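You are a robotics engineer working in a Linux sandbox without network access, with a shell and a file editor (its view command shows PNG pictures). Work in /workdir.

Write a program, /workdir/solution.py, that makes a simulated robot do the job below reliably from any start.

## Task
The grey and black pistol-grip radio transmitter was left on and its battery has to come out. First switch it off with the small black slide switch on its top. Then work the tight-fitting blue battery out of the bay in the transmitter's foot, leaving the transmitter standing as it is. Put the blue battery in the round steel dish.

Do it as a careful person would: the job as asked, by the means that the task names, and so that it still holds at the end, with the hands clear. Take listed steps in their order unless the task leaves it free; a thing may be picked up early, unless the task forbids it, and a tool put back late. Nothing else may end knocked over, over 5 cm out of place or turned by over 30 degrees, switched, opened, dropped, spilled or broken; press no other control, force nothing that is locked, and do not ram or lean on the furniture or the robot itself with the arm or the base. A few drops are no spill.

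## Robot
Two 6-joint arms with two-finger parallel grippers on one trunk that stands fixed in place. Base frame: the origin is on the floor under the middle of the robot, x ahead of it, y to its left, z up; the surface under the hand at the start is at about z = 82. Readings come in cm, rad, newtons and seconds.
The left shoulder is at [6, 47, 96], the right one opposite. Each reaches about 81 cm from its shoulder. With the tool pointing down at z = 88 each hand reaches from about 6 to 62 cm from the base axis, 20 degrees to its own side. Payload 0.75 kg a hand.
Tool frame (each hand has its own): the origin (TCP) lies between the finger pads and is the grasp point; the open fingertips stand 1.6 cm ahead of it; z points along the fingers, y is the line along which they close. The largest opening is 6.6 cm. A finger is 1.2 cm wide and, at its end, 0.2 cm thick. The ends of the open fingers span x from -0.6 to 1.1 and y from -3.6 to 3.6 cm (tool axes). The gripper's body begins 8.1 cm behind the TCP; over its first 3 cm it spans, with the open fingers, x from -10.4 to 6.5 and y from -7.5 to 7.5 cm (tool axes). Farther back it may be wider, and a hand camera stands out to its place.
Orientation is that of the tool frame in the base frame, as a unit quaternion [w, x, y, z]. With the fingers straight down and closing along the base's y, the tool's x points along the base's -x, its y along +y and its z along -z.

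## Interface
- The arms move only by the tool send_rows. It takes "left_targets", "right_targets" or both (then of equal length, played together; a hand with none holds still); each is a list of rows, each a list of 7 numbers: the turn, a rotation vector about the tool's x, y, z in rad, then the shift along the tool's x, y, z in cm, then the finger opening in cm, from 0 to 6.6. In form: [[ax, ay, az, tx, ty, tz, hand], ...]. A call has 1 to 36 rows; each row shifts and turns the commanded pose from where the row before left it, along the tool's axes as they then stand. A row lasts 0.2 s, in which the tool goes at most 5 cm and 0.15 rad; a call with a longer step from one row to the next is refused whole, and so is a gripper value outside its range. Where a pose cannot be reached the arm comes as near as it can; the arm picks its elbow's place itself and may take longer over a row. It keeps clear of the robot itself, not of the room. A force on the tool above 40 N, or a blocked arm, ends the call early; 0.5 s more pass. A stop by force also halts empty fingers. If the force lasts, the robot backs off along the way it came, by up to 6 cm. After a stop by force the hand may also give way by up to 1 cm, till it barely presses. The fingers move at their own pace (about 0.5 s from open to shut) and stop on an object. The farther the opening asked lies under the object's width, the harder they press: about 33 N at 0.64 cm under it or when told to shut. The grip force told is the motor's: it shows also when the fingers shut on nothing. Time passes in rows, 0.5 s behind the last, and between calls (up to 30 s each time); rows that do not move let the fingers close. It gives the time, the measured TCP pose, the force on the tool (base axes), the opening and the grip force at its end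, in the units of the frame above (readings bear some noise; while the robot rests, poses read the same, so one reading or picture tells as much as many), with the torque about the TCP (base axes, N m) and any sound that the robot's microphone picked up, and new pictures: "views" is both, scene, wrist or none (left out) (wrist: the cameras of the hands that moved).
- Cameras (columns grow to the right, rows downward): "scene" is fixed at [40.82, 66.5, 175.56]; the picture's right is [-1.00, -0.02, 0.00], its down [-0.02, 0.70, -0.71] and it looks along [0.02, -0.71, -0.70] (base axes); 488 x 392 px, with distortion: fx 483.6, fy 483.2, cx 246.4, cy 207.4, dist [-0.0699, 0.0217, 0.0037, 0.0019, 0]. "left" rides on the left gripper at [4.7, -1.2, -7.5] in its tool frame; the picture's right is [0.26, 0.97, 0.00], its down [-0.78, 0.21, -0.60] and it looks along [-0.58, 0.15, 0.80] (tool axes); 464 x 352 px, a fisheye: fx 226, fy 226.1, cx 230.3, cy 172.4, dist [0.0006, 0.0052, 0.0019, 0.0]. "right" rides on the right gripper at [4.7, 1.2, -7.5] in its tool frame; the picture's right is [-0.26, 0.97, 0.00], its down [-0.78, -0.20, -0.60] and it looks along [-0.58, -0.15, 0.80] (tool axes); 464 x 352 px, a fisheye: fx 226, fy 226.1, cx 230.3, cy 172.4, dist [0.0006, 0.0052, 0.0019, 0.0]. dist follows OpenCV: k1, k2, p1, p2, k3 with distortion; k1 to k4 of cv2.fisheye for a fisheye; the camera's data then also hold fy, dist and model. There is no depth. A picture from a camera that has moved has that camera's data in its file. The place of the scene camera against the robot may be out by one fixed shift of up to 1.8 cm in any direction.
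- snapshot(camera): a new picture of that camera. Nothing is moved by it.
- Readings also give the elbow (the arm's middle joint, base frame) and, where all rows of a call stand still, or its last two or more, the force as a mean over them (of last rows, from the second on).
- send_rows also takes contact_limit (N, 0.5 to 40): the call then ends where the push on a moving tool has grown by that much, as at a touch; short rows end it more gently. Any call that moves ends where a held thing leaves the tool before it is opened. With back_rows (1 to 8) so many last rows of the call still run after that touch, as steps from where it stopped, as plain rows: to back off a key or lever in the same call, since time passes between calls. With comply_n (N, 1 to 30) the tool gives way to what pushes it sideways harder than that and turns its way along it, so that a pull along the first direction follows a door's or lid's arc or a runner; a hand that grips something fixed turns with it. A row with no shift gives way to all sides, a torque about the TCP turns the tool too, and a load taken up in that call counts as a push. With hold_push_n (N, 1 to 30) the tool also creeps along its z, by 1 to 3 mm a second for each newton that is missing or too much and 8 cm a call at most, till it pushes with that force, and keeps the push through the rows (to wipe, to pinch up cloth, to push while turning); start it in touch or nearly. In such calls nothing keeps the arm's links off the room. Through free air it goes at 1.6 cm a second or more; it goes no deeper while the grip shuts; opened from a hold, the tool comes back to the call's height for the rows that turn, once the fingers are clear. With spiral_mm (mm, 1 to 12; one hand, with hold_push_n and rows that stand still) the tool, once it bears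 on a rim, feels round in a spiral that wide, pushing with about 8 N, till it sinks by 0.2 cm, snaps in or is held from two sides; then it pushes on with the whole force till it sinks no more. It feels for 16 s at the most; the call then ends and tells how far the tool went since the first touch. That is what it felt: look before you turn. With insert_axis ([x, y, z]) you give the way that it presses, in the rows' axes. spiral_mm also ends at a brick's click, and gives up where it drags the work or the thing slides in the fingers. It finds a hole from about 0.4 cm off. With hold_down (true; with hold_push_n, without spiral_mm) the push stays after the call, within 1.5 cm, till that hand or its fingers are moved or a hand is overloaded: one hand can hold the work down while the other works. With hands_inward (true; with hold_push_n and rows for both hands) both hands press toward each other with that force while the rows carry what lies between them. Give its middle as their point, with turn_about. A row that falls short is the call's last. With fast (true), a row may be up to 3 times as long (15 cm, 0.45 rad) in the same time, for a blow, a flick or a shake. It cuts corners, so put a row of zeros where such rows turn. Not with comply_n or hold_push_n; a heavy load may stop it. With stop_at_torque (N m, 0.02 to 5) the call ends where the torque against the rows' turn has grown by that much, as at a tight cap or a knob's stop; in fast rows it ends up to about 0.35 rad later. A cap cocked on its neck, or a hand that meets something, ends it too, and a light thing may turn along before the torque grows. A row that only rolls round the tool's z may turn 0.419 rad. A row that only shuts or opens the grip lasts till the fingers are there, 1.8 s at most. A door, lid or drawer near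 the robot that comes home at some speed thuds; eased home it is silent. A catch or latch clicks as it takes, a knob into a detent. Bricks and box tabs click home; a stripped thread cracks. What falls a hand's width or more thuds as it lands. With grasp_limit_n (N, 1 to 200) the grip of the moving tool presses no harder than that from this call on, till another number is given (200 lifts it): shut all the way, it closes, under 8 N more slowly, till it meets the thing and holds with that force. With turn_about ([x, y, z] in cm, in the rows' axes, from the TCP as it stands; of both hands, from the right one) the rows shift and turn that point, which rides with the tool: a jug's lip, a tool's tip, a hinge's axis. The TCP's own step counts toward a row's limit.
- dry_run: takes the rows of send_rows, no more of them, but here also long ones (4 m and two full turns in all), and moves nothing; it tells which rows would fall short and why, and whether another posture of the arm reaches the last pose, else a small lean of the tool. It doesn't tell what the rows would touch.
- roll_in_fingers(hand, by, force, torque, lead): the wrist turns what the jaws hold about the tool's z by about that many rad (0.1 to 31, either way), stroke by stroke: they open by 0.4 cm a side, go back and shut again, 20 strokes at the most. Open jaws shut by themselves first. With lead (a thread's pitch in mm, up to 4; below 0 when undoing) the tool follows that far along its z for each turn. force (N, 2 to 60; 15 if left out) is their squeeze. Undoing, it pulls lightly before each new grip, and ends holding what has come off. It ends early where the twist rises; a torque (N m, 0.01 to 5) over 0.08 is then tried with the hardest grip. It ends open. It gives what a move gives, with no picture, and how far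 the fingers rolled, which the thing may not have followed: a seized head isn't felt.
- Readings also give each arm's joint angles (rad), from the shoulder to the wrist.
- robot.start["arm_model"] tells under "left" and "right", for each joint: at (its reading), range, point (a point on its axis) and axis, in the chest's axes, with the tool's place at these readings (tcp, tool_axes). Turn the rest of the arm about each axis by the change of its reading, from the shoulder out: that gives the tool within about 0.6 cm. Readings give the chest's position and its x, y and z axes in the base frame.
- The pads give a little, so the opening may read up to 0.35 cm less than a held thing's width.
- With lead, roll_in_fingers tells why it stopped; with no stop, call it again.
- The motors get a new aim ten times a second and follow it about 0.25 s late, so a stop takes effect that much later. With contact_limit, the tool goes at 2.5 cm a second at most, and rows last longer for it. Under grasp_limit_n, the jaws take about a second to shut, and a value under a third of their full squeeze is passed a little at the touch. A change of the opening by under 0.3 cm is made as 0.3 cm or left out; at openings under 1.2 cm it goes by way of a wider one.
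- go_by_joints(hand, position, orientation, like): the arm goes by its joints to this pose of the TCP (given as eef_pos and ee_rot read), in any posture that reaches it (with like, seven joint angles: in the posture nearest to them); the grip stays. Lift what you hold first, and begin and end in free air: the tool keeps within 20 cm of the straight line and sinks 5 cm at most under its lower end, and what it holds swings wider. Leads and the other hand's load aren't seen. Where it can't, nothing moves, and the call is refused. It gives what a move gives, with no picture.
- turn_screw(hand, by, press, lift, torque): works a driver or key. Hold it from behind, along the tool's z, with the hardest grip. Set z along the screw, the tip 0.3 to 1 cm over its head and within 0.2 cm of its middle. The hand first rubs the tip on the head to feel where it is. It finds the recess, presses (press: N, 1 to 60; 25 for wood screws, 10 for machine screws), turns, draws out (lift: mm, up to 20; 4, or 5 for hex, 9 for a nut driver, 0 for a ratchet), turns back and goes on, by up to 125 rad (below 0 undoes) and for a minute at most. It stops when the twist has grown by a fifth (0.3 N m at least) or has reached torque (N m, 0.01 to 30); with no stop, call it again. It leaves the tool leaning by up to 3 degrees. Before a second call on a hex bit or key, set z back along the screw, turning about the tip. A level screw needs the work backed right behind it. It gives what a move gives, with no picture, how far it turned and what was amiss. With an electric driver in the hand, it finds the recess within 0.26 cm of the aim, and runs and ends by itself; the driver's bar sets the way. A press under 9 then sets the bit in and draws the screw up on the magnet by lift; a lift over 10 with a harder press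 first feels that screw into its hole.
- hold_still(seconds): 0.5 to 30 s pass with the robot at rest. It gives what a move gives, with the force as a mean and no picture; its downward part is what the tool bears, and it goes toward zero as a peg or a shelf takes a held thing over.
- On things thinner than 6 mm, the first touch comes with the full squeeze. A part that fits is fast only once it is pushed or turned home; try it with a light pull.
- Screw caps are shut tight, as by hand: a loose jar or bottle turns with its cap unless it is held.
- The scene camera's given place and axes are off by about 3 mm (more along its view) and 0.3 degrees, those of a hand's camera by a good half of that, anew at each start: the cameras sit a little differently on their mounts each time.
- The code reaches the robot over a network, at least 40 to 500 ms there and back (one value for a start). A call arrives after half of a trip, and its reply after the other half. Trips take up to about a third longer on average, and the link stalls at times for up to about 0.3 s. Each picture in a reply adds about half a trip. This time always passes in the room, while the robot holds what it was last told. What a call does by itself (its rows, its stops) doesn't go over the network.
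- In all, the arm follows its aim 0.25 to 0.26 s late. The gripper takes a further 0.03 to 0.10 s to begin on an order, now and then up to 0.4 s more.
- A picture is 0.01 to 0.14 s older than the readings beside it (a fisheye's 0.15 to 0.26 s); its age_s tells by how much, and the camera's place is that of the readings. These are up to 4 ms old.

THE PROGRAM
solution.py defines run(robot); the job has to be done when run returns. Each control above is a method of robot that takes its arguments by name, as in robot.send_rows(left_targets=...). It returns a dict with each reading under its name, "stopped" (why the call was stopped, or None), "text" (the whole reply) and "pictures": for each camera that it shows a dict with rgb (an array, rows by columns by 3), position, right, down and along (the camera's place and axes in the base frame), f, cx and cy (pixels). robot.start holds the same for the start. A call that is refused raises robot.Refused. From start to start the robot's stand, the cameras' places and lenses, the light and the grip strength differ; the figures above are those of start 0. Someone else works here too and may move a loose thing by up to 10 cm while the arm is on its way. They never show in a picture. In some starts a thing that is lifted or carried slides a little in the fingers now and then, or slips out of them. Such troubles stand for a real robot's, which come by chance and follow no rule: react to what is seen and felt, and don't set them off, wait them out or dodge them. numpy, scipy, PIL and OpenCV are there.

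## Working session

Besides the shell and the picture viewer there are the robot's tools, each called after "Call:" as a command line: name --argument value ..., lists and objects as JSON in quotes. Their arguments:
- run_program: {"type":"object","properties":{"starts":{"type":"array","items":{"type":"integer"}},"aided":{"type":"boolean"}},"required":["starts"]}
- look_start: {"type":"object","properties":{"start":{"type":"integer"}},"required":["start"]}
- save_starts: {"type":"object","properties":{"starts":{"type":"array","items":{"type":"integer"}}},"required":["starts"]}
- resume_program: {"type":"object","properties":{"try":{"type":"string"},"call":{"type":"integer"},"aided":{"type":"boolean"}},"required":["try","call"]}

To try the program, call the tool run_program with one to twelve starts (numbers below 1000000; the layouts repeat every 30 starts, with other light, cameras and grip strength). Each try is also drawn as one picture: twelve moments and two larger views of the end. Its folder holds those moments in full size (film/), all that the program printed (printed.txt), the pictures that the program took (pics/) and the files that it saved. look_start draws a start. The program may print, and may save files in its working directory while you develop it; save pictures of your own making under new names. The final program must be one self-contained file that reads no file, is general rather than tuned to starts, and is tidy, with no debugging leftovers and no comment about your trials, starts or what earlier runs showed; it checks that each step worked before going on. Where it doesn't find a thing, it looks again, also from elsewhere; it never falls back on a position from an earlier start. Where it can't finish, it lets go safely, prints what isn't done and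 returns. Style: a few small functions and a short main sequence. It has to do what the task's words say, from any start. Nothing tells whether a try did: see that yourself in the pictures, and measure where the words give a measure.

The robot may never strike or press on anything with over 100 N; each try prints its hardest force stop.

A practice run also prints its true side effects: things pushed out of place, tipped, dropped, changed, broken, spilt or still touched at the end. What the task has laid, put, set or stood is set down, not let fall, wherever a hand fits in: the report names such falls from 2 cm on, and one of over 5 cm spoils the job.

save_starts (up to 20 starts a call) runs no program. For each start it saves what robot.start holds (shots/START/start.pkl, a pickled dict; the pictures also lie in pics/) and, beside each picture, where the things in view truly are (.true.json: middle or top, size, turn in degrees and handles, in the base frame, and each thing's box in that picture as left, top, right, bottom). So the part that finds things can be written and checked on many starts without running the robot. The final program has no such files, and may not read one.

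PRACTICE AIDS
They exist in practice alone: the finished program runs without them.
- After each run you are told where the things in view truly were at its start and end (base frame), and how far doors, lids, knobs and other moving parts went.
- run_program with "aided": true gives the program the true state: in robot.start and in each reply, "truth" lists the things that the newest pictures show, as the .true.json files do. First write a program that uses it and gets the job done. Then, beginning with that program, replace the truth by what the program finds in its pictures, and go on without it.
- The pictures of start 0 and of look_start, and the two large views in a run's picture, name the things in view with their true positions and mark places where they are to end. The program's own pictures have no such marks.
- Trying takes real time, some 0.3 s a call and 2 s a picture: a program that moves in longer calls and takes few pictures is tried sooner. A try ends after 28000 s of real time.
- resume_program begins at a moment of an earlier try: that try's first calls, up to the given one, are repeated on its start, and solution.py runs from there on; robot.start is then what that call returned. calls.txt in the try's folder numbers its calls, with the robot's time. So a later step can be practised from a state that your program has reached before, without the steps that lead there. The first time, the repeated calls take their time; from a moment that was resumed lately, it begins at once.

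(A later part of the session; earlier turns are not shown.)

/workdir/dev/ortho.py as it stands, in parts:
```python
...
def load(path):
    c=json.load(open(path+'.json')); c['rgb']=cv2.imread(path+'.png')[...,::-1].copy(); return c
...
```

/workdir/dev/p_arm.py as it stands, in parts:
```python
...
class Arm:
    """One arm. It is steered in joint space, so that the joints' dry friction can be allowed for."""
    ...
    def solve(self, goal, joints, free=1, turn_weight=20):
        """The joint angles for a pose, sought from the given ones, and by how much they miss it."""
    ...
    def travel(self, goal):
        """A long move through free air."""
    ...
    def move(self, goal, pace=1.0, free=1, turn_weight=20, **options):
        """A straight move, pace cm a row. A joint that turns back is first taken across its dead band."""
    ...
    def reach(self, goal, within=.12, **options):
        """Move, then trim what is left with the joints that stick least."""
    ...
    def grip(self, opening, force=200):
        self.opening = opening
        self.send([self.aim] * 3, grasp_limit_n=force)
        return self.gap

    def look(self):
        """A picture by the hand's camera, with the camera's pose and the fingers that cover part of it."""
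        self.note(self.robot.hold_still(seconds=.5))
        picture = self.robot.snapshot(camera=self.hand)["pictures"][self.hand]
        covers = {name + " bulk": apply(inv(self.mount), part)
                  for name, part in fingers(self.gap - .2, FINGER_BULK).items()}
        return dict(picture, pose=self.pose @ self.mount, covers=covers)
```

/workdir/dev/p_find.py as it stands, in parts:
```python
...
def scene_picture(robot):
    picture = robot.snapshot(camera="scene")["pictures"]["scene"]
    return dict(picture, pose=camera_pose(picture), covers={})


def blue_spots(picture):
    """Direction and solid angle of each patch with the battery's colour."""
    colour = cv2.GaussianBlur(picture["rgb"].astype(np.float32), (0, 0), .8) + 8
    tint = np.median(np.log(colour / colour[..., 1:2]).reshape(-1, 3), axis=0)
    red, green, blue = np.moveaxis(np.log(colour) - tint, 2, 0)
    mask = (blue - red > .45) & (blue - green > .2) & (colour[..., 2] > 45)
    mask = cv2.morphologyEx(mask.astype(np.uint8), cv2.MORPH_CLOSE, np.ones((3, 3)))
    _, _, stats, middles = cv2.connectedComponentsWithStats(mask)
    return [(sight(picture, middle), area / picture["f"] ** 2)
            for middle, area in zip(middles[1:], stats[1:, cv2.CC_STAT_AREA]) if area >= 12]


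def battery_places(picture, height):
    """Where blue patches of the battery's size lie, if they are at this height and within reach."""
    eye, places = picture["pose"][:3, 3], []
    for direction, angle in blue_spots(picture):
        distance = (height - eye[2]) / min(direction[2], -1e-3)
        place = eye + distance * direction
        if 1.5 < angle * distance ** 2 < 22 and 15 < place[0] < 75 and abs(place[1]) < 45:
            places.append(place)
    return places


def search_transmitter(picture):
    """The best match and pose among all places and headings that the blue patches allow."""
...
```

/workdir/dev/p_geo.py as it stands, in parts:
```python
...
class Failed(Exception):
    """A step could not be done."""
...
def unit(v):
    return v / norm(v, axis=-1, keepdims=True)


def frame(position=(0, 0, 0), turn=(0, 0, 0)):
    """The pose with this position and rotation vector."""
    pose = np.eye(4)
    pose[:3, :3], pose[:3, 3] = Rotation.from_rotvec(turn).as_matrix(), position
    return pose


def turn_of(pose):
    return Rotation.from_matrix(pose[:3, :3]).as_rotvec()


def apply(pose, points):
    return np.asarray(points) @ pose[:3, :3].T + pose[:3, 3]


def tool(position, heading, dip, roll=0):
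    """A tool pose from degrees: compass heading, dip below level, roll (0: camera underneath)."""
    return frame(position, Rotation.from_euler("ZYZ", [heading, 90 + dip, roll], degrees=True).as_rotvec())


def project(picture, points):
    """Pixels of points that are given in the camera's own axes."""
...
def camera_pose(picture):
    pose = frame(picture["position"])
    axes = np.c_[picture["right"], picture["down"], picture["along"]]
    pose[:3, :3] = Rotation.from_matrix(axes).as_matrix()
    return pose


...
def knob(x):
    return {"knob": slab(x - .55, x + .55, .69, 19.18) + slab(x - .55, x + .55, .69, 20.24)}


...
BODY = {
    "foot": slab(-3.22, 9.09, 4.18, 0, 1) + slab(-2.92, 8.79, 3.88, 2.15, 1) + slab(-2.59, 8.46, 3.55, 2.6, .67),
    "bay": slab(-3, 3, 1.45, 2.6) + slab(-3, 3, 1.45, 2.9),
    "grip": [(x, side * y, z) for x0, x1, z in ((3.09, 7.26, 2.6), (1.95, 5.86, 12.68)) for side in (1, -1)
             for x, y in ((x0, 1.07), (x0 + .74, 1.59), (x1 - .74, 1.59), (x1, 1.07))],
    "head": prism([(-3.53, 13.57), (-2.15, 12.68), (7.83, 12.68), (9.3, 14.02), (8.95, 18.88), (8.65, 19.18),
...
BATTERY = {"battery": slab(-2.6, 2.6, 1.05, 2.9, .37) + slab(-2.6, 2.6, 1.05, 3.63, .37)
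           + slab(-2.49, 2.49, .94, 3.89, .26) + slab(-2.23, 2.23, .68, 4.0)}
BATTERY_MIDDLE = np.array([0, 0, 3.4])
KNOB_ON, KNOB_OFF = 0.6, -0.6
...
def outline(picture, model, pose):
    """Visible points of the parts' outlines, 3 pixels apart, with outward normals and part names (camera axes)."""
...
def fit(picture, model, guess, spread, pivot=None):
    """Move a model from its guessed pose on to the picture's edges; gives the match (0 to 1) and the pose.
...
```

```bash
cd /workdir && sed -i 's/if area >= 12\]/if area >= 6]/; s/if 1.5 < angle \* distance/if .5 < angle * distance/; s/mask = (blue - red > .45) & (blue - green > .2)/mask = (blue - red > .35) \& (blue - green > .17)/' dev/p_find.py && cat > dev/t13.py <<'E'
import pickle,time,json,sys
exec(open('dev/p_geo.py').read()+open('dev/p_arm.py').read()+open('dev/p_find.py').read())
np.set_printoptions(precision=1,suppress=True,linewidth=200)
out=[]
for s in range(40):
    st=pickle.load(open(f'shots/{s}/start.pkl','rb')); c=st['pictures']['scene']; c=dict(c,pose=camera_pose(c),covers={})
    T={x['name']:x for x in json.load(open(f'shots/{s}/pics/000_scene.true.json'))['things']}
    b=np.array(T['transmitter battery']['centre']); b[2]=82; d=np.array(T['steel parts dish']['centre'])-b; t=time.time()
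    P=battery_places(c,85.4); m,T=search_transmitter(c)
    out.append('%d b%s d%s n%d m%.2f e%.1f y%.0f'%(s,b[:2],d[:2],len(P),m,norm(T[:3,3]-b),np.degrees(turn_of(T))[2]))
for i in range(0,40,2): print(out[i],' | ',out[i+1])
E
python3 dev/t13.py
```

```text
0 b[52.1 -5. ] d[-0.1 18. ] n5 m0.67 e1.2 y0  |  1 b[47.1  0. ] d[-0.1 18. ] n3 m0.71 e0.3 y-1
2 b[47.1 -5. ] d[-0.1 18. ] n6 m0.79 e1.7 y0  |  3 b[52.1 -5. ] d[-0.1 18. ] n6 m0.78 e1.3 y-0
4 b[47.1  0. ] d[-0.1 18. ] n4 m0.83 e1.0 y-0  |  5 b[47.1 -5. ] d[-0.1 18. ] n8 m0.74 e1.9 y0
6 b[52.1 -5. ] d[-0.1 18. ] n6 m0.75 e2.0 y2  |  7 b[47.1  0. ] d[-0.1 18. ] n5 m0.78 e1.7 y-1
8 b[47.1 -5. ] d[-0.1 18. ] n5 m0.70 e1.6 y-0  |  9 b[52.1 -5. ] d[-0.1 18. ] n3 m0.78 e2.4 y0
10 b[47.1  0. ] d[-0.1 18. ] n6 m0.75 e1.5 y1  |  11 b[47.1 -5. ] d[-0.1 18. ] n5 m0.77 e1.8 y1
12 b[52.1 -5. ] d[-0.1 18. ] n5 m0.76 e1.2 y0  |  13 b[47.1  0. ] d[-0.1 18. ] n5 m0.74 e1.2 y-1
14 b[47.1 -5. ] d[-0.1 18. ] n2 m0.73 e1.9 y1  |  15 b[52.1 -5. ] d[-0.1 18. ] n3 m0.75 e1.3 y0
16 b[47.1  0. ] d[-0.1 18. ] n3 m0.70 e1.2 y0  |  17 b[47.1 -5. ] d[-0.1 18. ] n6 m0.76 e1.5 y1
18 b[52.1 -5. ] d[-0.1 18. ] n3 m0.78 e1.5 y0  |  19 b[47.1  0. ] d[-0.1 18. ] n5 m0.76 e1.1 y-1
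20 b[47.1 -5. ] d[-0.1 18. ] n5 m0.77 e1.5 y-2  |  21 b[47.1  0. ] d[-0.1 18. ] n2 m0.77 e1.5 y-0
22 b[47.1 -5. ] d[-0.1 18. ] n4 m0.72 e2.0 y0  |  23 b[47.1  0. ] d[-0.1 18. ] n2 m0.83 e1.3 y-0
24 b[47.1 -5. ] d[-0.1 18. ] n2 m0.77 e0.2 y-1  |  25 b[47.1 -5. ] d[-0.1 18. ] n5 m0.71 e0.5 y2
26 b[47.1 -5. ] d[-0.1 18. ] n2 m0.73 e1.5 y1  |  27 b[47.1 -5. ] d[-0.1 18. ] n4 m0.77 e2.4 y-1
28 b[47.1 -5. ] d[-0.1 18. ] n4 m0.74 e1.5 y-0  |  29 b[47.1 -5. ] d[-0.1 18. ] n3 m0.78 e1.0 y-2
30 b[52.1 -5. ] d[-0.1 18. ] n4 m0.74 e1.9 y-1  |  31 b[47.1  0. ] d[-0.1 18. ] n4 m0.76 e2.4 y1
32 b[47.1 -5. ] d[-0.1 18. ] n3 m0.77 e1.4 y0  |  33 b[52.1 -5. ] d[-0.1 18. ] n5 m0.67 e1.0 y-2
34 b[47.1  0. ] d[-0.1 18. ] n6 m0.73 e1.5 y0  |  35 b[47.1 -5. ] d[-0.1 18. ] n2 m0.76 e1.3 y0
36 b[52.1 -5. ] d[-0.1 18. ] n1 m0.76 e0.4 y-0  |  37 b[47.1  0. ] d[-0.1 18. ] n2 m0.75 e3.4 y-1
38 b[47.1 -5. ] d[-0.1 18. ] n3 m0.77 e1.3 y1  |  39 b[52.1 -5. ] d[-0.1 18. ] n5 m0.72 e0.8 y-1
```

```bash
cd /workdir && cat > dev/debug.py <<'E'


# ================= debugging layer (development only)
import pickle as _pk, os as _os
np.set_printoptions(precision=2, suppress=True, linewidth=200)
_LOG, _IMS, _CALLS = [], [], []
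def _draw(picture, model, pose, text):
    im = (255 * (picture["rgb"][:352, :464, ::-1] / 255.) ** .75).astype(np.uint8).copy()
    if model is not None:
        try:
            for u in project(picture, outline(picture, model, pose)[0]).round().astype(int):
                if u[1] < 352 and u[0] < 464: im[u[1], u[0]] = (0, 255, 255)
        except Failed: pass
    cv2.putText(im, text, (2, 346), 0, .45, (0, 0, 255), 1)
    return im
def show(tag, picture, model=None, pose=None, match=0):
    _LOG.append((tag, picture, model, pose, match))
    _IMS.append(_draw(picture, model, pose, "%d %s %.2f" % (len(_IMS), tag, match)))
def rel(arm, seen, goal):
    e = inv(seen) @ arm.pose
    return "%s %s" % (e[:3, 3] - goal[:3, 3], np.degrees(turn_of(inv(goal) @ e)).round(0))
def truth(robot, tag):
    r = robot.snapshot(camera="scene"); c = r["pictures"]["scene"]
    show(tag, dict(c, pose=camera_pose(c), covers={}))
    T = {t["name"]: t for t in r.get("truth", [])}
    out = ""
    for k, keys in (("transmitter switch", ("now",)), ("radio transmitter", ("centre", "yaw", "tilt")), ("transmitter battery", ("centre", "yaw", "tilt"))):
        if k in T: out += " " + k[-6:] + str([T[k].get(x) for x in keys])
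    print("  T", tag, out)
class _Spy:
    def __init__(s, robot): s.r = robot; s.start = robot.start; s.Refused = robot.Refused
    def __getattr__(s, name):
        def call(**kw):
            r = getattr(s.r, name)(**kw)
            _CALLS.append((name, kw, {k: v for k, v in r.items() if k != "pictures"}, len(_IMS)))
            if r.get("stopped"): print("  STOP", len(_CALLS), name, r["stopped"])
            return r
        return call
_run = run
def run(robot):
    try: _run(_Spy(robot))
    finally:
        _pk.dump((_LOG, _CALLS), open("log.pkl", "wb"))
        print("calls", len(_CALLS), "time", [c[2]["time_s"] for c in _CALLS if "time_s" in c[2]][-1:])
        for k in range(0, len(_IMS), 12):
            ims = _IMS[k:k + 12]; ims += [ims[0] * 0] * (-len(ims) % 4)
            cv2.imwrite("m%d.png" % (k // 12), np.vstack([np.hstack(ims[i:i + 4]) for i in range(0, len(ims), 4)]))
E
cat > dev/e5.py <<'E'

def locate(arm, guess, tag, goal, model=BODY | BATTERY, wide=False):
    picture = arm.look()
    spread = [.07] * 3 + [1.2] * 3 if wide else [.025] * 3 + [.4] * 3
    match, pose = fit(picture, model, guess, spread, arm.pose[:3, 3])
    if match < .58:
        eye = picture["pose"][:3, 3]
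        expected = unit(apply(guess, BATTERY_MIDDLE) - eye)
        for direction, _ in blue_spots(picture):
            if direction @ expected > .95:
                g = frame(eye, np.cross(expected, direction)) @ frame(-eye) @ guess
                match, pose = max((match, pose), fit(picture, model, g, [.07] * 3 + [.7] * 3, apply(g, BATTERY_MIDDLE)), key=lambda f: f[0])
    show(tag, picture, model, pose, match)
    print(tag, "m%.2f" % match, rel(arm, pose, goal), "jump", apply(inv(guess), pose[:3, 3]), "F", np.round(arm.reply[arm.hand + "_ft_force"]))
    if match < .55: raise Failed("lost")
    return pose

def placed(goal, point, target):
    return frame(np.subtract(target, apply(goal, point))) @ goal

HOLD = tool((4.5, -0.3, 8.0), 90, 10, -7)
PINCH = placed(tool((0, 0, 0), -90, 25, 202), (-.07, -1.7, 1.6), (.55, -.5, 19.5))
TAKE = placed(tool((0, 0, 0), 0, 25), (.91, 0, 1.6), (.8, 0, 3.15))

def run(robot):
    L, R = Arm(robot, "left"), Arm(robot, "right")
    m, base = search_transmitter(scene_picture(robot))
    R.travel(base @ tool((-4, -24, 20), 75, 25))
    R.travel(base @ tool((3, -13, 13), 90, 20))
    sr = locate(R, base, "hold", frame((0, -12, 5)) @ HOLD, wide=True)
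    for off in ((0, -7, 2), (0, -4, .5), (0, 0, 0)):
        g = frame(off) @ HOLD; R.reach(sr @ g); sr = locate(R, sr, "hold", g)
    truth(robot, "before grip")
    print("gap", R.grip(0, 25))
    sr = locate(R, sr, "held", HOLD)
    truth(robot, "held")
    L.travel(base @ tool((-6, 22, 24), -65, 25))
    L.travel(base @ tool((-2, 12, 26), -85, 25, 195))
    sl = locate(L, base, "sw", frame((0, 10, 5)) @ PINCH, wide=True)
    for off in ((0, 5, 4), (0, 1, 2.2), (0, 0, .8), (0, 0, 0)):
        g = frame(off) @ PINCH; L.reach(sl @ g); sl = locate(L, sl, "sw", g, BODY | BATTERY | knob(KNOB_ON))
    truth(robot, "before pinch")
    print("gap", L.grip(0, 12), L.reply["text"][-300:] if "sound" in L.reply["text"] else "")
    sl = locate(L, sl, "pinched", PINCH)
    truth(robot, "pinched")
    L.grip(6.6)
    g = frame((0, 3, 4)) @ PINCH; L.reach(sl @ g, within=.5); sl = locate(L, sl, "after", g, BODY | BATTERY | knob(KNOB_OFF))
    L.travel(base @ tool((-6, 16, 26), -70, 25, 180))
    L.travel(base @ tool((-16, 14, 22), 0, 30))
    L.travel(base @ tool((-12, 0, 11), 0, 28))
    sl = locate(L, base, "bat", frame((-11, 0, 6)) @ TAKE, wide=True)
    for off in ((-7, 0, 3), (-3, 0, 1.5), (0, 0, .6), (0, 0, 0)):
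        g = frame(off) @ TAKE; L.reach(sl @ g); sl = locate(L, sl, "bat", g)
    print("gap", L.grip(0, 60), L.reply["left_grasp_force"])
    sl = locate(L, sl, "taken", TAKE)
    truth(robot, "taken")
    p0 = L.pose
    for k in range(4):
        L.move(frame((0, 0, .6)) @ L.pose, pace=.3)
        print("lift", L.pose[:3, 3] - p0[:3, 3], L.gap, L.reply["left_ft_force"], L.reply["right_ft_force"])
        truth(robot, "lift"); show("lift", L.look())
        if L.pose[2, 3] - p0[2, 3] > 1.1: break
E
cat dev/p_geo.py dev/p_arm.py dev/p_find.py dev/e5.py dev/debug.py > solution.py
python3 - <<'E'
import pickle,sys
exec(open('/workdir/solution.py').read())
class Rb: pass
r=Rb(); r.start=pickle.load(open('/workdir/shots/0/start.pkl','rb'))
L=Arm(r,'left'); R=Arm(r,'right')
print(PINCH); print(TAKE)
for gap in (6.6,4.1,2.9): print([apply(PINCH,(-.07,s*gap/2,1.6)) for s in (1,-1)])
for b in ((52.1,-5,82),(47.1,0,82),(47.1,-5,82)):
  for a,g in ((R,HOLD),(L,tool((-2, 12, 26), -85, 25, 195)),(L,PINCH),(L,TAKE)):
    seeds = [np.r_[a.zero[:3], forearm, 1, roll] for forearm in (0, 1.5, -1.5) for roll in (0, 2, -2)]
    f=[a.solve(frame(b)@g,s) for s in seeds]
    print(sorted({tuple(q.round(2).tolist()) for q,e in f if e<.05}))
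E
```

```text
[[-0.37 -0.93  0.   -1.05]
 [-0.39  0.16 -0.91  1.19]
 [ 0.84 -0.34 -0.42 19.66]
 [ 0.    0.    0.    1.  ]]
[[-0.42  0.    0.91 -0.27]
 [ 0.    1.    0.    0.  ]
 [-0.91  0.   -0.42  4.65]
 [ 0.    0.    0.    1.  ]]
[array([-4.09,  0.29, 17.8 ]), array([ 2.03, -0.75, 20.04])]
[array([-2.93,  0.09, 18.23]), array([ 0.87, -0.56, 19.62])]
[array([-2.37, -0.  , 18.43]), array([ 0.32, -0.46, 19.42])]
[(0.41, 1.0, 1.04, -1.54, -1.13, 1.01), (0.41, 1.0, 1.04, 1.6, 1.13, -2.14)]
[(0.48, 0.44, 1.27, -2.0, -1.0, -1.72), (0.48, 0.44, 1.27, 1.14, 1.0, 1.42)]
[(0.63, 0.81, 0.84, -2.05, -0.97, -1.74), (0.63, 0.81, 0.84, 1.09, 0.97, 1.4)]
[(1.08, 1.16, 0.66, -1.21, 1.03, 1.61), (1.08, 1.16, 0.66, 1.93, -1.03, -1.53)]
[(0.54, 0.92, 1.2, -1.43, -1.03, 0.9), (0.54, 0.92, 1.2, 1.71, 1.03, -2.24)]
[(0.42, 0.21, 1.61, -1.93, -1.0, -1.87), (0.42, 0.21, 1.61, 1.21, 1.0, 1.27)]
[(0.61, 0.52, 1.35, -1.89, -0.9, -2.01), (0.61, 0.52, 1.35, 1.25, 0.9, 1.13)]
[(1.12, 0.87, 1.26, -1.39, 0.98, 1.97), (1.12, 0.87, 1.26, 1.76, -0.98, -1.18)]
[(0.45, 0.85, 1.35, -1.44, -1.11, 0.82), (0.45, 0.85, 1.35, 1.7, 1.11, -2.32)]
[(0.53, 0.29, 1.51, -1.95, -0.92, -1.79), (0.53, 0.29, 1.51, 1.19, 0.92, 1.36)]
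[(0.68, 0.63, 1.17, -1.96, -0.86, -1.88), (0.68, 0.63, 1.17, 1.19, 0.86, 1.26)]
[(1.16, 1.04, 0.91, -1.27, 1.06, 1.77), (1.16, 1.04, 0.91, 1.87, -1.06, -1.37)]
```

Call:
run_program --starts '[1]' --aided true

```text
start 1: the program ran to its end; ended at 109 s after 108 calls; force stops 0; side effects: transmitter is still touched; pack is still touched; picture: runs/008_start1/film.png
truly, at the start (base frame, cm): transmitter switch middle [47.7, 0.0, 101.8], slid to 1.2 (shut 0.0, open 1.2); radio transmitter middle [49.9, 0.0, 95.1], turned 0.0 degrees; transmitter battery middle [47.1, 0.0, 85.3], turned 0.0 degrees; steel parts dish middle [47.0, 18.0, 83.2], turned -90.0 degrees; lid middle [62.0, 47.0, 98.3], turned -90.0 degrees; front foam wheel middle [56.6, -37.7, 85.0], turned -57.0 degrees; fuel bottle middle [62.0, 47.0, 90.4], turned -90.0 degrees; front left steering knuckle middle [57.4, -37.2, 85.0], turned to -0.0 degrees (shut -18.0, open 18.0); exhaust coupler middle [60.5, -43.5, 83.3], turned -90.0 degrees
truly, at the end (base frame, cm): transmitter switch middle [46.5, 0.0, 101.8], slid to 0.0 (shut 0.0, open 1.2); radio transmitter middle [49.9, 0.1, 95.1], turned 0.0 degrees; transmitter battery middle [47.1, 0.2, 87.0], turned 1.0 degrees; steel parts dish middle [47.0, 18.0, 83.2], turned -90.0 degrees; transmitter brake trigger middle [46.4, 0.0, 92.8], turned to -0.0 degrees (shut 0.0, open 22.0); transmitter steering wheel middle [53.0, -4.2, 98.0], turned to -0.0 degrees (shut -35.0, open 35.0); receiver battery middle [74.0, 5.0, 82.7], turned -70.0 degrees; receiver battery middle [74.5, 12.5, 82.7], turned -105.0 degrees; small cross wrench middle [72.5, -23.4, 86.2], turned -137.0 degrees; charger start key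 middle [83.6, 7.4, 86.0], slid to -0.0 (shut 0.0, open 0.2); charger current dial middle [83.6, 12.0, 86.8], turned to 0.0 degrees (shut 0.0, open 90.0); front foam wheel middle [70.1, -28.9, 85.0], turned -57.0 degrees; front right steering knuckle middle [69.3, -29.4, 85.0], turned to -0.0 degrees (shut -18.0, open 18.0); lab beaker middle [71.0, 29.0, 86.7], turned -90.0 degrees; large cross wrench middle [76.5, -24.6, 86.2], turned -142.0 degrees; front right suspension arm middle [67.5, -31.4, 84.1], turned to -0.0 degrees (shut 0.0, open 4.0)
truly, parts that move: transmitter switch slides from 0 (shut) to 12 (open) mm: 12 at the start, -0 to 12 on the way, 0 at the end; front left steering knuckle turns from -18 (shut) to 18 (open) degrees: -0 at the start, -0 to -0 on the way, -0 at the end; transmitter steering wheel turns from -35 (shut) to 35 (open) degrees: -0 at the start, -0 to -0 on the way, -0 at the end; transmitter brake trigger turns from 0 (shut) to 22 (open) degrees: -0 at the start, -0 to -0 on the way, -0 at the end; front left suspension arm turns from 0 (shut) to 4 (open) degrees: -0 at the start, -0 to -0 on the way, -0 at the end; front belt pulley turns from 0 (shut) to 360 (open) degrees: 1.4 at the start, 1.4 to 1.4 on the way, 1.4 at the end; front right suspension arm turns from 0 (shut) to 4 (open) degrees: -0 at the start, -0 to -0 on the way, -0 at the end; front right steering knuckle turns from -18 (shut) to 18 (open) degrees: -0 at the start, -0 to -0 on the way, -0 at the end
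.06  0.18 -0.17] [ 1.  0. -0.] jump [ 0.15 -0.14  0.07] F [-15.  -8.   6.]
hold m0.58 [-0.07  0.07 -0.1 ] [ 0. -0.  1.] jump [ 0.08 -0.04  0.1 ] F [-13.  -6.   5.]
  T before grip  switch[1.2] mitter[[49.9, 0.0, 95.1], 0.0, 0] attery[[47.1, 0.0, 85.3], 0.0, 0]
gap 4.05
held m0.57 [ 0.    0.09 -0.01] [ 0. -1.  0.] jump [-0.05  0.04  0.  ] F [-9. -5.  5.]
  T held  switch[1.2] mitter[[49.9, 0.0, 95.1], 0.0, 0] attery[[47.1, 0.0, 85.3], 0.0, 0]
sw m0.67 [-0.74  0.5   0.89] [ 4. -3. -7.] jump [-1.05  0.11 -0.22] F [-10.   5.  -2.]
sw m0.65 [-0.18 -0.09 -0.05] [1. 1. 0.] jump [ 0.    0.21 -0.01] F [-15.   8.  -2.]
sw m0.65 [-0.03 -0.04 -0.32] [ 0. -0.  0.] jump [-0.06  0.05  0.11] F [-13.   8.  -1.]
sw m0.62 [-0.08 -0.18 -0.03] [-0. -0.  0.] jump [ 0.18 -0.04  0.16] F [-11.   5.   0.]
sw m0.62 [-0.03 -0.05  0.08] [0. 0. 0.] jump [-0.05 -0.01 -0.05] F [-5.  1.  3.]
  T before pinch  switch[1.2] mitter[[49.9, 0.0, 95.1], 0.0, 0] attery[[47.1, 0.0, 85.3], 0.0, 0]
gap 3.55 
pinched m0.66 [-0.34  0.08  0.07] [0. 1. 0.] jump [ 0.17  0.07 -0.06] F [-3.  2.  3.]
  T pinched  switch[-0.0] mitter[[50.0, -0.1, 95.2], 0.0, 1] attery[[47.2, 0.0, 85.4], 0.0, 1]
after m0.64 [ 0.59 -0.02 -0.21] [-1. -1. -0.] jump [-0.17 -0.07 -0.07] F [ 1. -1. -8.]
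bat m0.70 [-1.75  0.   -0.48] [0. 4. 4.] jump [0.78 0.32 0.13] F [-5. 15.  4.]
bat m0.70 [ 0.17 -0.06 -0.13] [-1. -0. -0.] jump [-0.12  0.04  0.06] F [-4. 15.  3.]
bat m0.66 [ 0.28  0.03 -0.07] [-0. -1.  1.] jump [-0.25 -0.14  0.1 ] F [-2.  3.  3.]
bat m0.61 [ 0.14 -0.06  0.06] [ 1. -0.  0.] jump [-0.06  0.02 -0.02] F [-6. 12.  4.]
bat m0.59 [-0.26 -0.05  0.04] [ 0.  3. -0.] jump [ 0.39  0.09 -0.12] F [-3.  5.  3.]
gap 1.98 32.9
taken m0.58 [-0.23 -0.09  0.  ] [ 1.  3. -1.] jump [0.02 0.01 0.08] F [ 2. -6.  3.]
  T taken  switch[-0.0] mitter[[50.0, 0.0, 95.1], 0.0, 0] attery[[47.1, 0.0, 85.3], 0.0, 0]
lift [-0.04  0.07 -0.07] 1.98 [5.0, -7.1, -10.7] [-0.8, 0.2, 2.9]
  T lift  switch[0.0] mitter[[49.9, 0.0, 95.1], 0.0, 0] attery[[47.1, 0.0, 85.3], 0.0, 0]
lift [-0.06  0.18  0.47] 1.98 [4.3, -8.1, -8.4] [-1.1, 0.3, 3.1]
  T lift  switch[0.0] mitter[[49.9, 0.1, 95.1], 0.0, 0] attery[[47.1, 0.1, 85.8], 1.0, 0]
lift [-0.07  0.22  0.84] 1.98 [-0.3, 1.2, -8.1] [0.8, -0.1, 3.2]
  T lift  switch[0.0] mitter[[49.9, 0.1, 95.1], 0.0, 0] attery[[47.1, 0.2, 86.3], 1.0, 1]
lift [-0.05  0.2   1.53] 1.98 [2.6, -4.6, -8.9] [0.5, 0.2, 3.2]
  T lift  switch[0.0] mitter[[49.9, 0.1, 95.1], 0.0, 0] attery[[47.1, 0.2, 86.9], 1.0, 1]
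calls 108 time [109.0]
```

```bash
cd /workdir && head -5 runs/008_start1/printed.txt; ls runs/008_start1
```

```text
hold m0.78 [-1.42 -1.85 -0.04] [1. 9. 9.] jump [-0.64  0.43 -1.11] F [-17.  -5.   3.]
hold m0.74 [ 0.03 -0.09 -0.13] [ 0. -0.  1.] jump [0.06 0.08 0.19] F [-17.  -7.   5.]
hold m0.68 [-0.06  0.18 -0.17] [ 1.  0. -0.] jump [ 0.15 -0.14  0.07] F [-15.  -8.   6.]
hold m0.58 [-0.07  0.07 -0.1 ] [ 0. -0.  1.] jump [ 0.08 -0.04  0.1 ] F [-13.  -6.   5.]
  T before grip  switch[1.2] mitter[[49.9, 0.0, 95.1], 0.0, 0] attery[[47.1, 0.0, 85.3], 0.0, 0]
calls.txt
film
film.png
log.pkl
m0.png
m1.png
m2.png
pics
printed.txt
solution.py
```

View /workdir/runs/008_start1/m0.png

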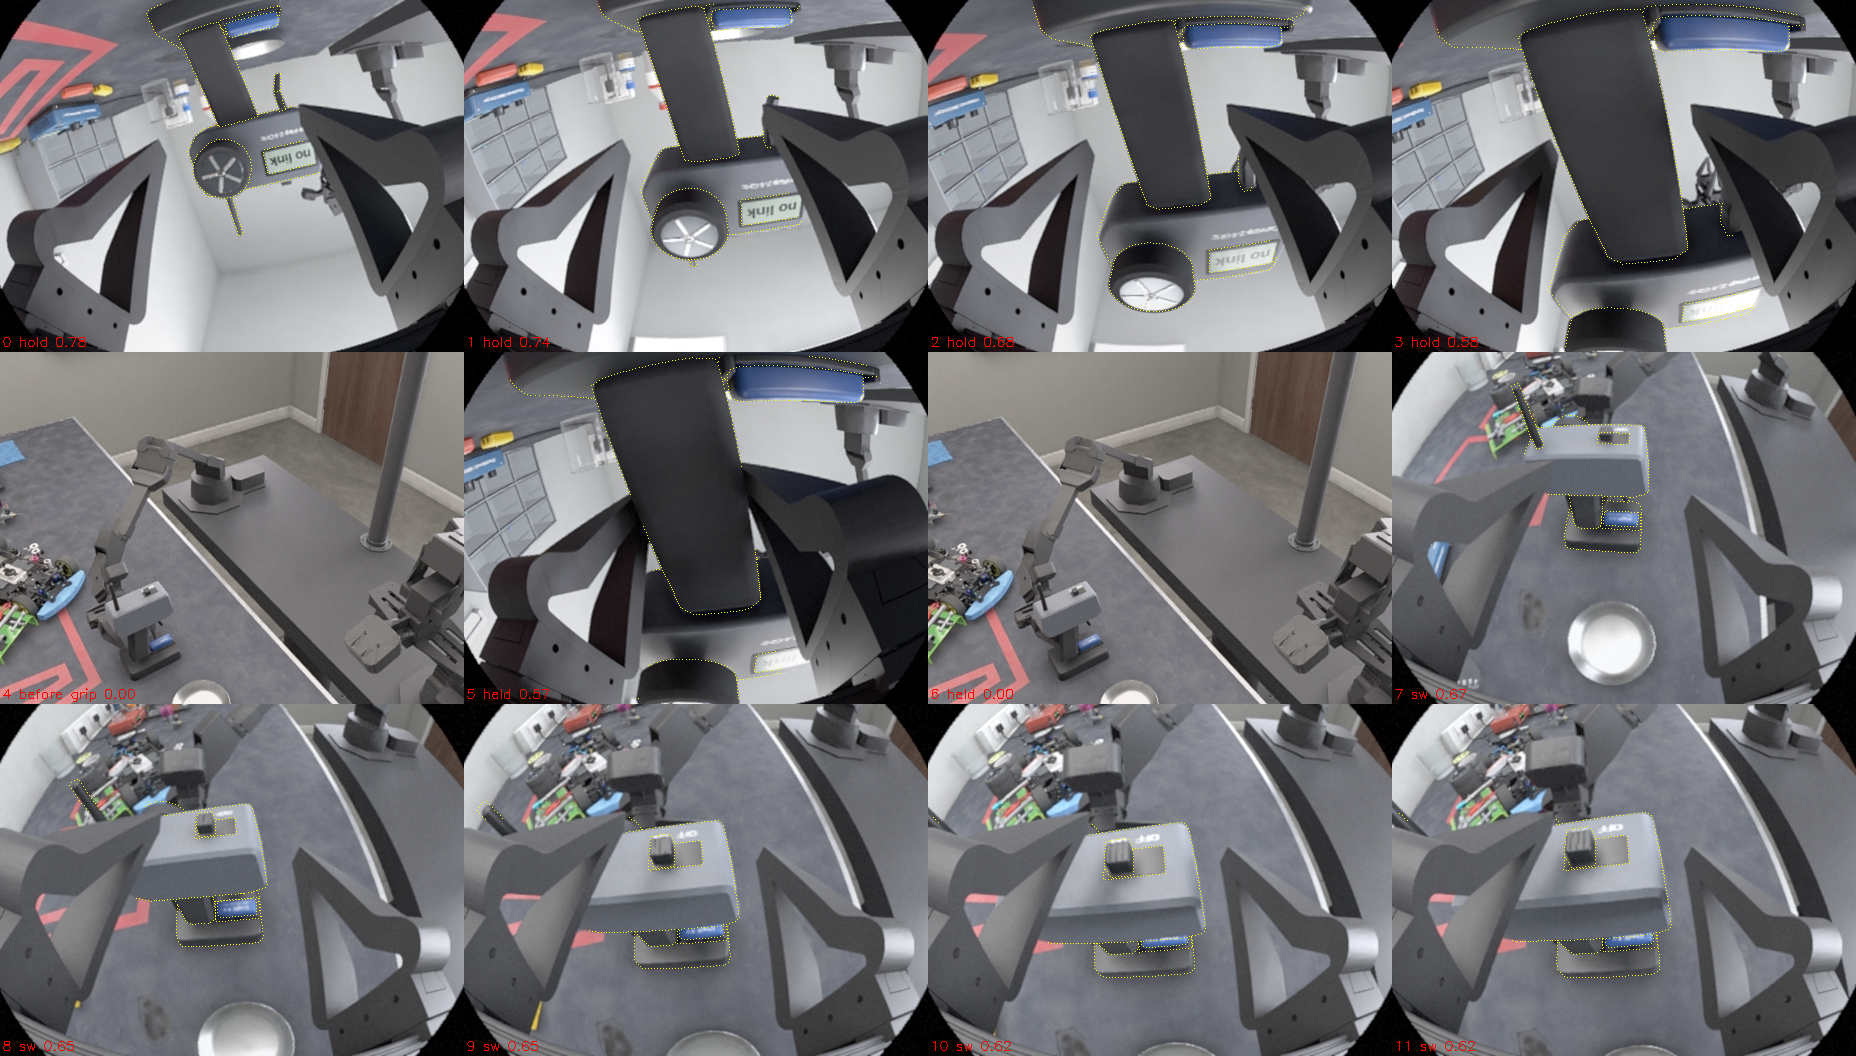

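View /workdir/runs/008_start1/m1.png

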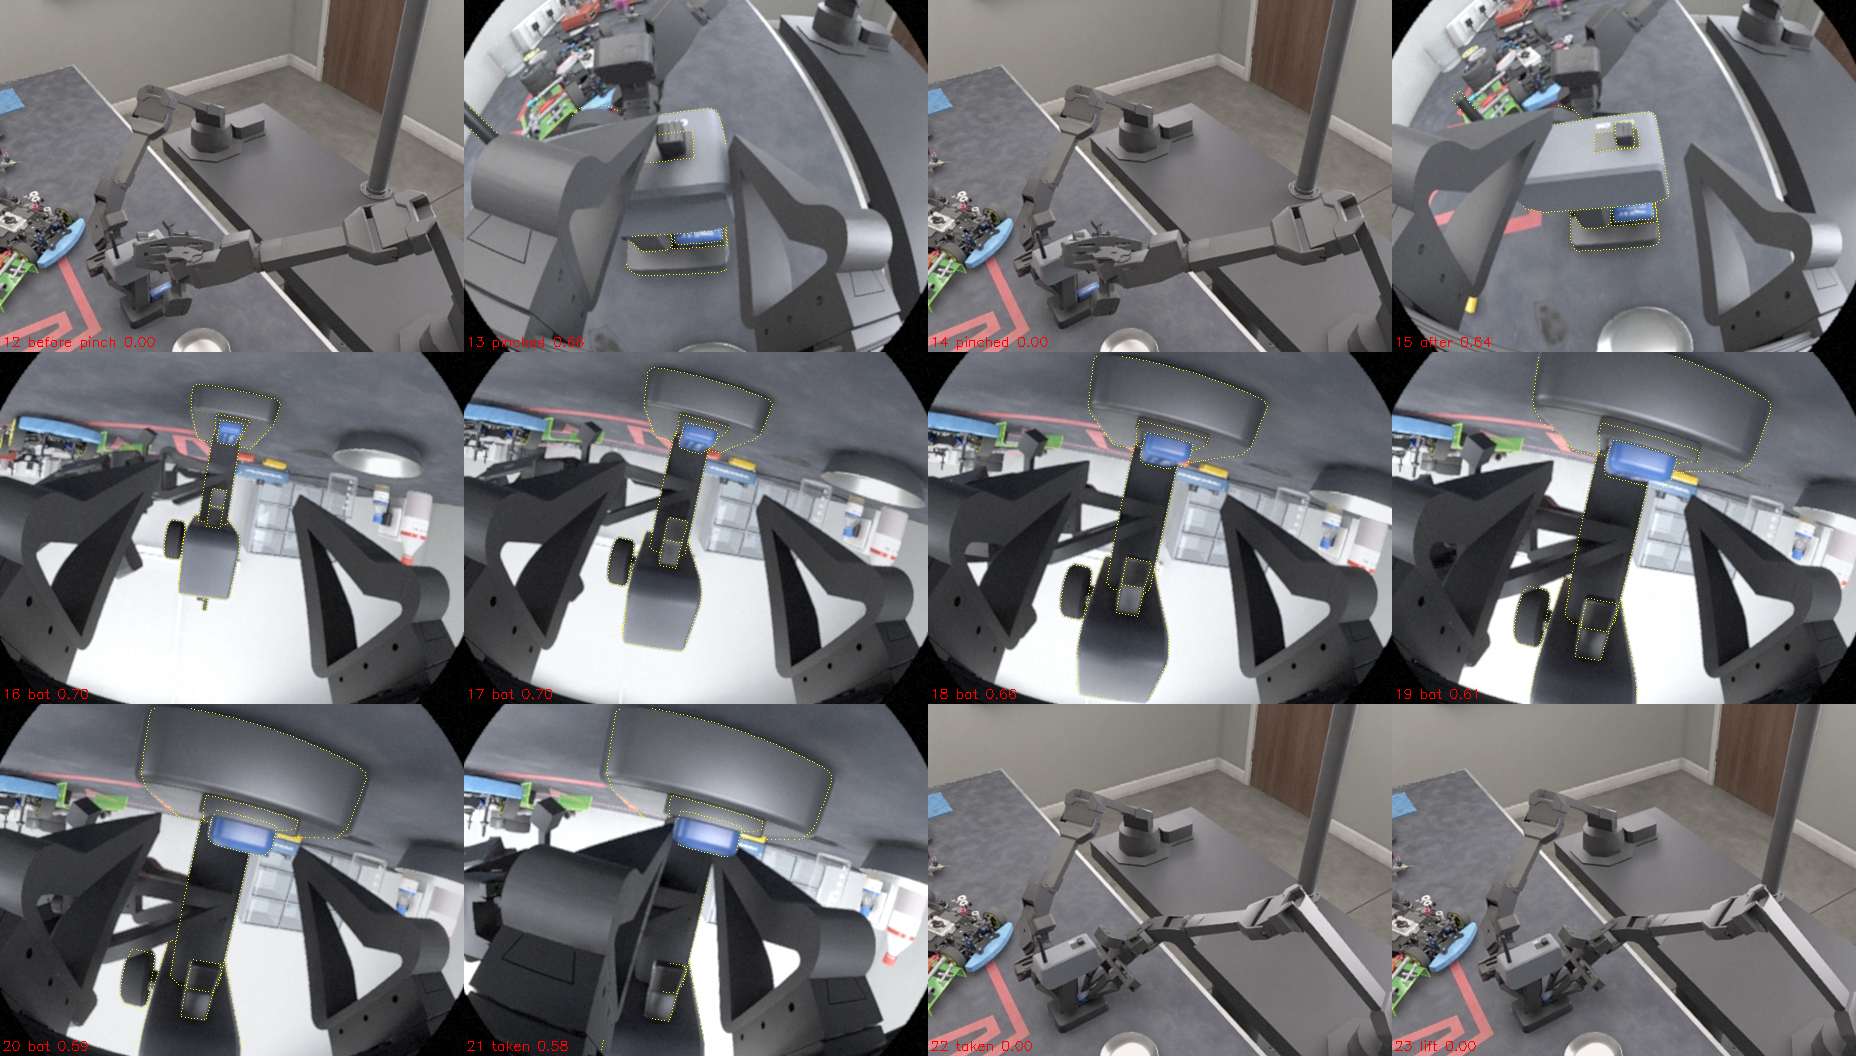

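View /workdir/runs/008_start1/m2.png

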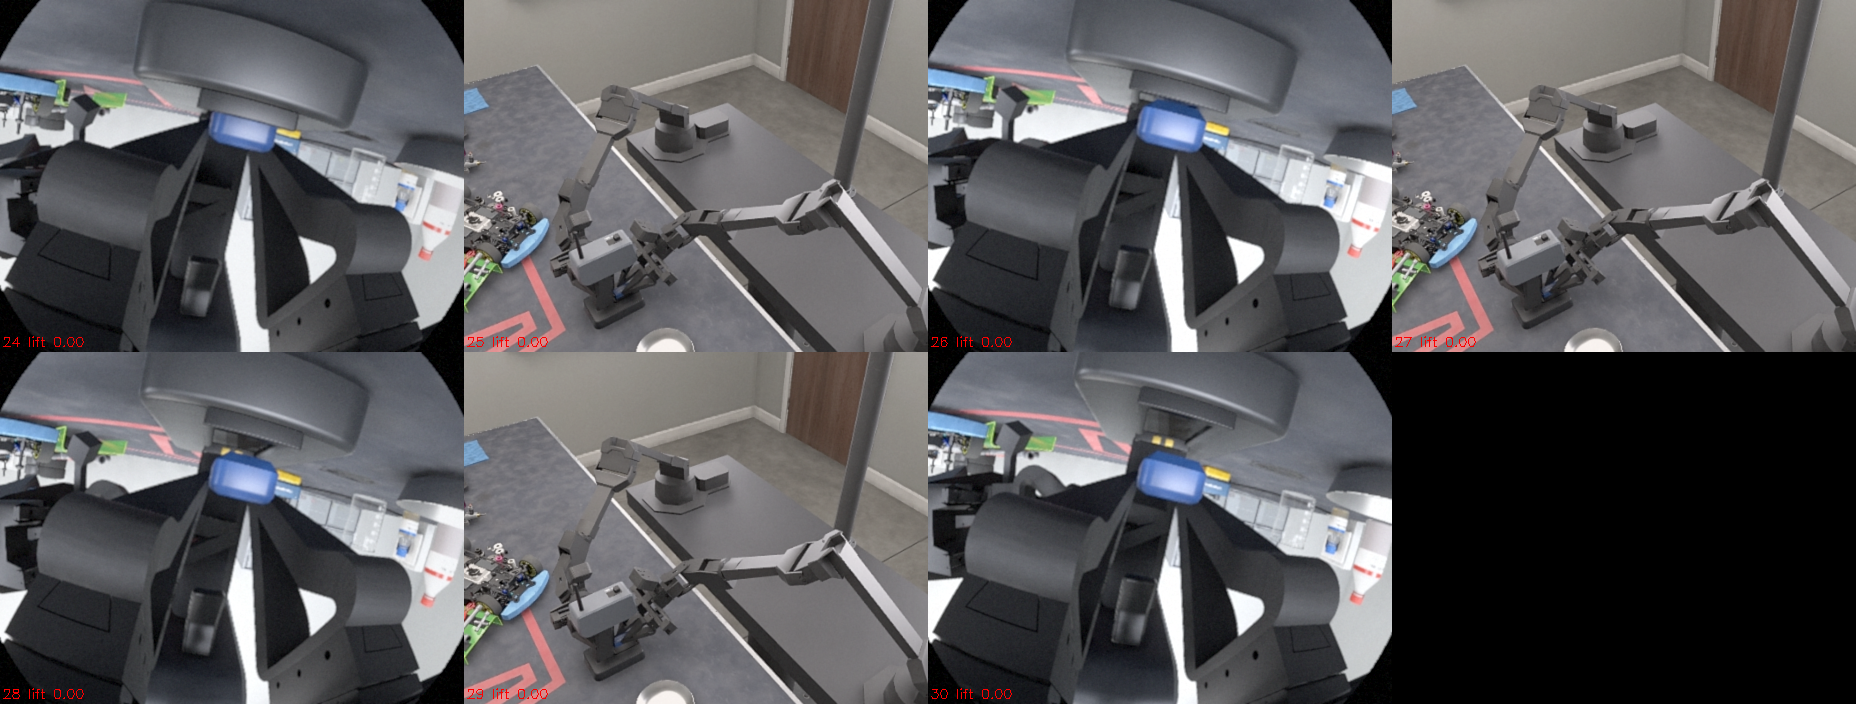

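```bash
cd /workdir && python3 - <<'E'
import pickle
LOG,C=pickle.load(open('runs/008_start1/log.pkl','rb'))
for i,(n,kw,r,k) in enumerate(C):
    t=r.get('text','')
    for l in t.split('\n'):
        if any(w in l for w in ('sound','click','short','thud','microphone')): print(i+1,n,k,l)
print([k for k in C[-3][2]])
import collections
print(collections.Counter(c[0] for c in C))
E
tail -5 runs/008_start1/calls.txt
```

```text
54 send_rows 13 heard: click
['stopped', 'text', 'taken', 'truth']
Counter({'send_rows': 47, 'snapshot': 32, 'hold_still': 22, 'go_by_joints': 7})
104 106.6 s snapshot
105 107.7 s send_rows
106 107.8 s snapshot
107 109.0 s hold_still
108 109.1 s snapshot
```

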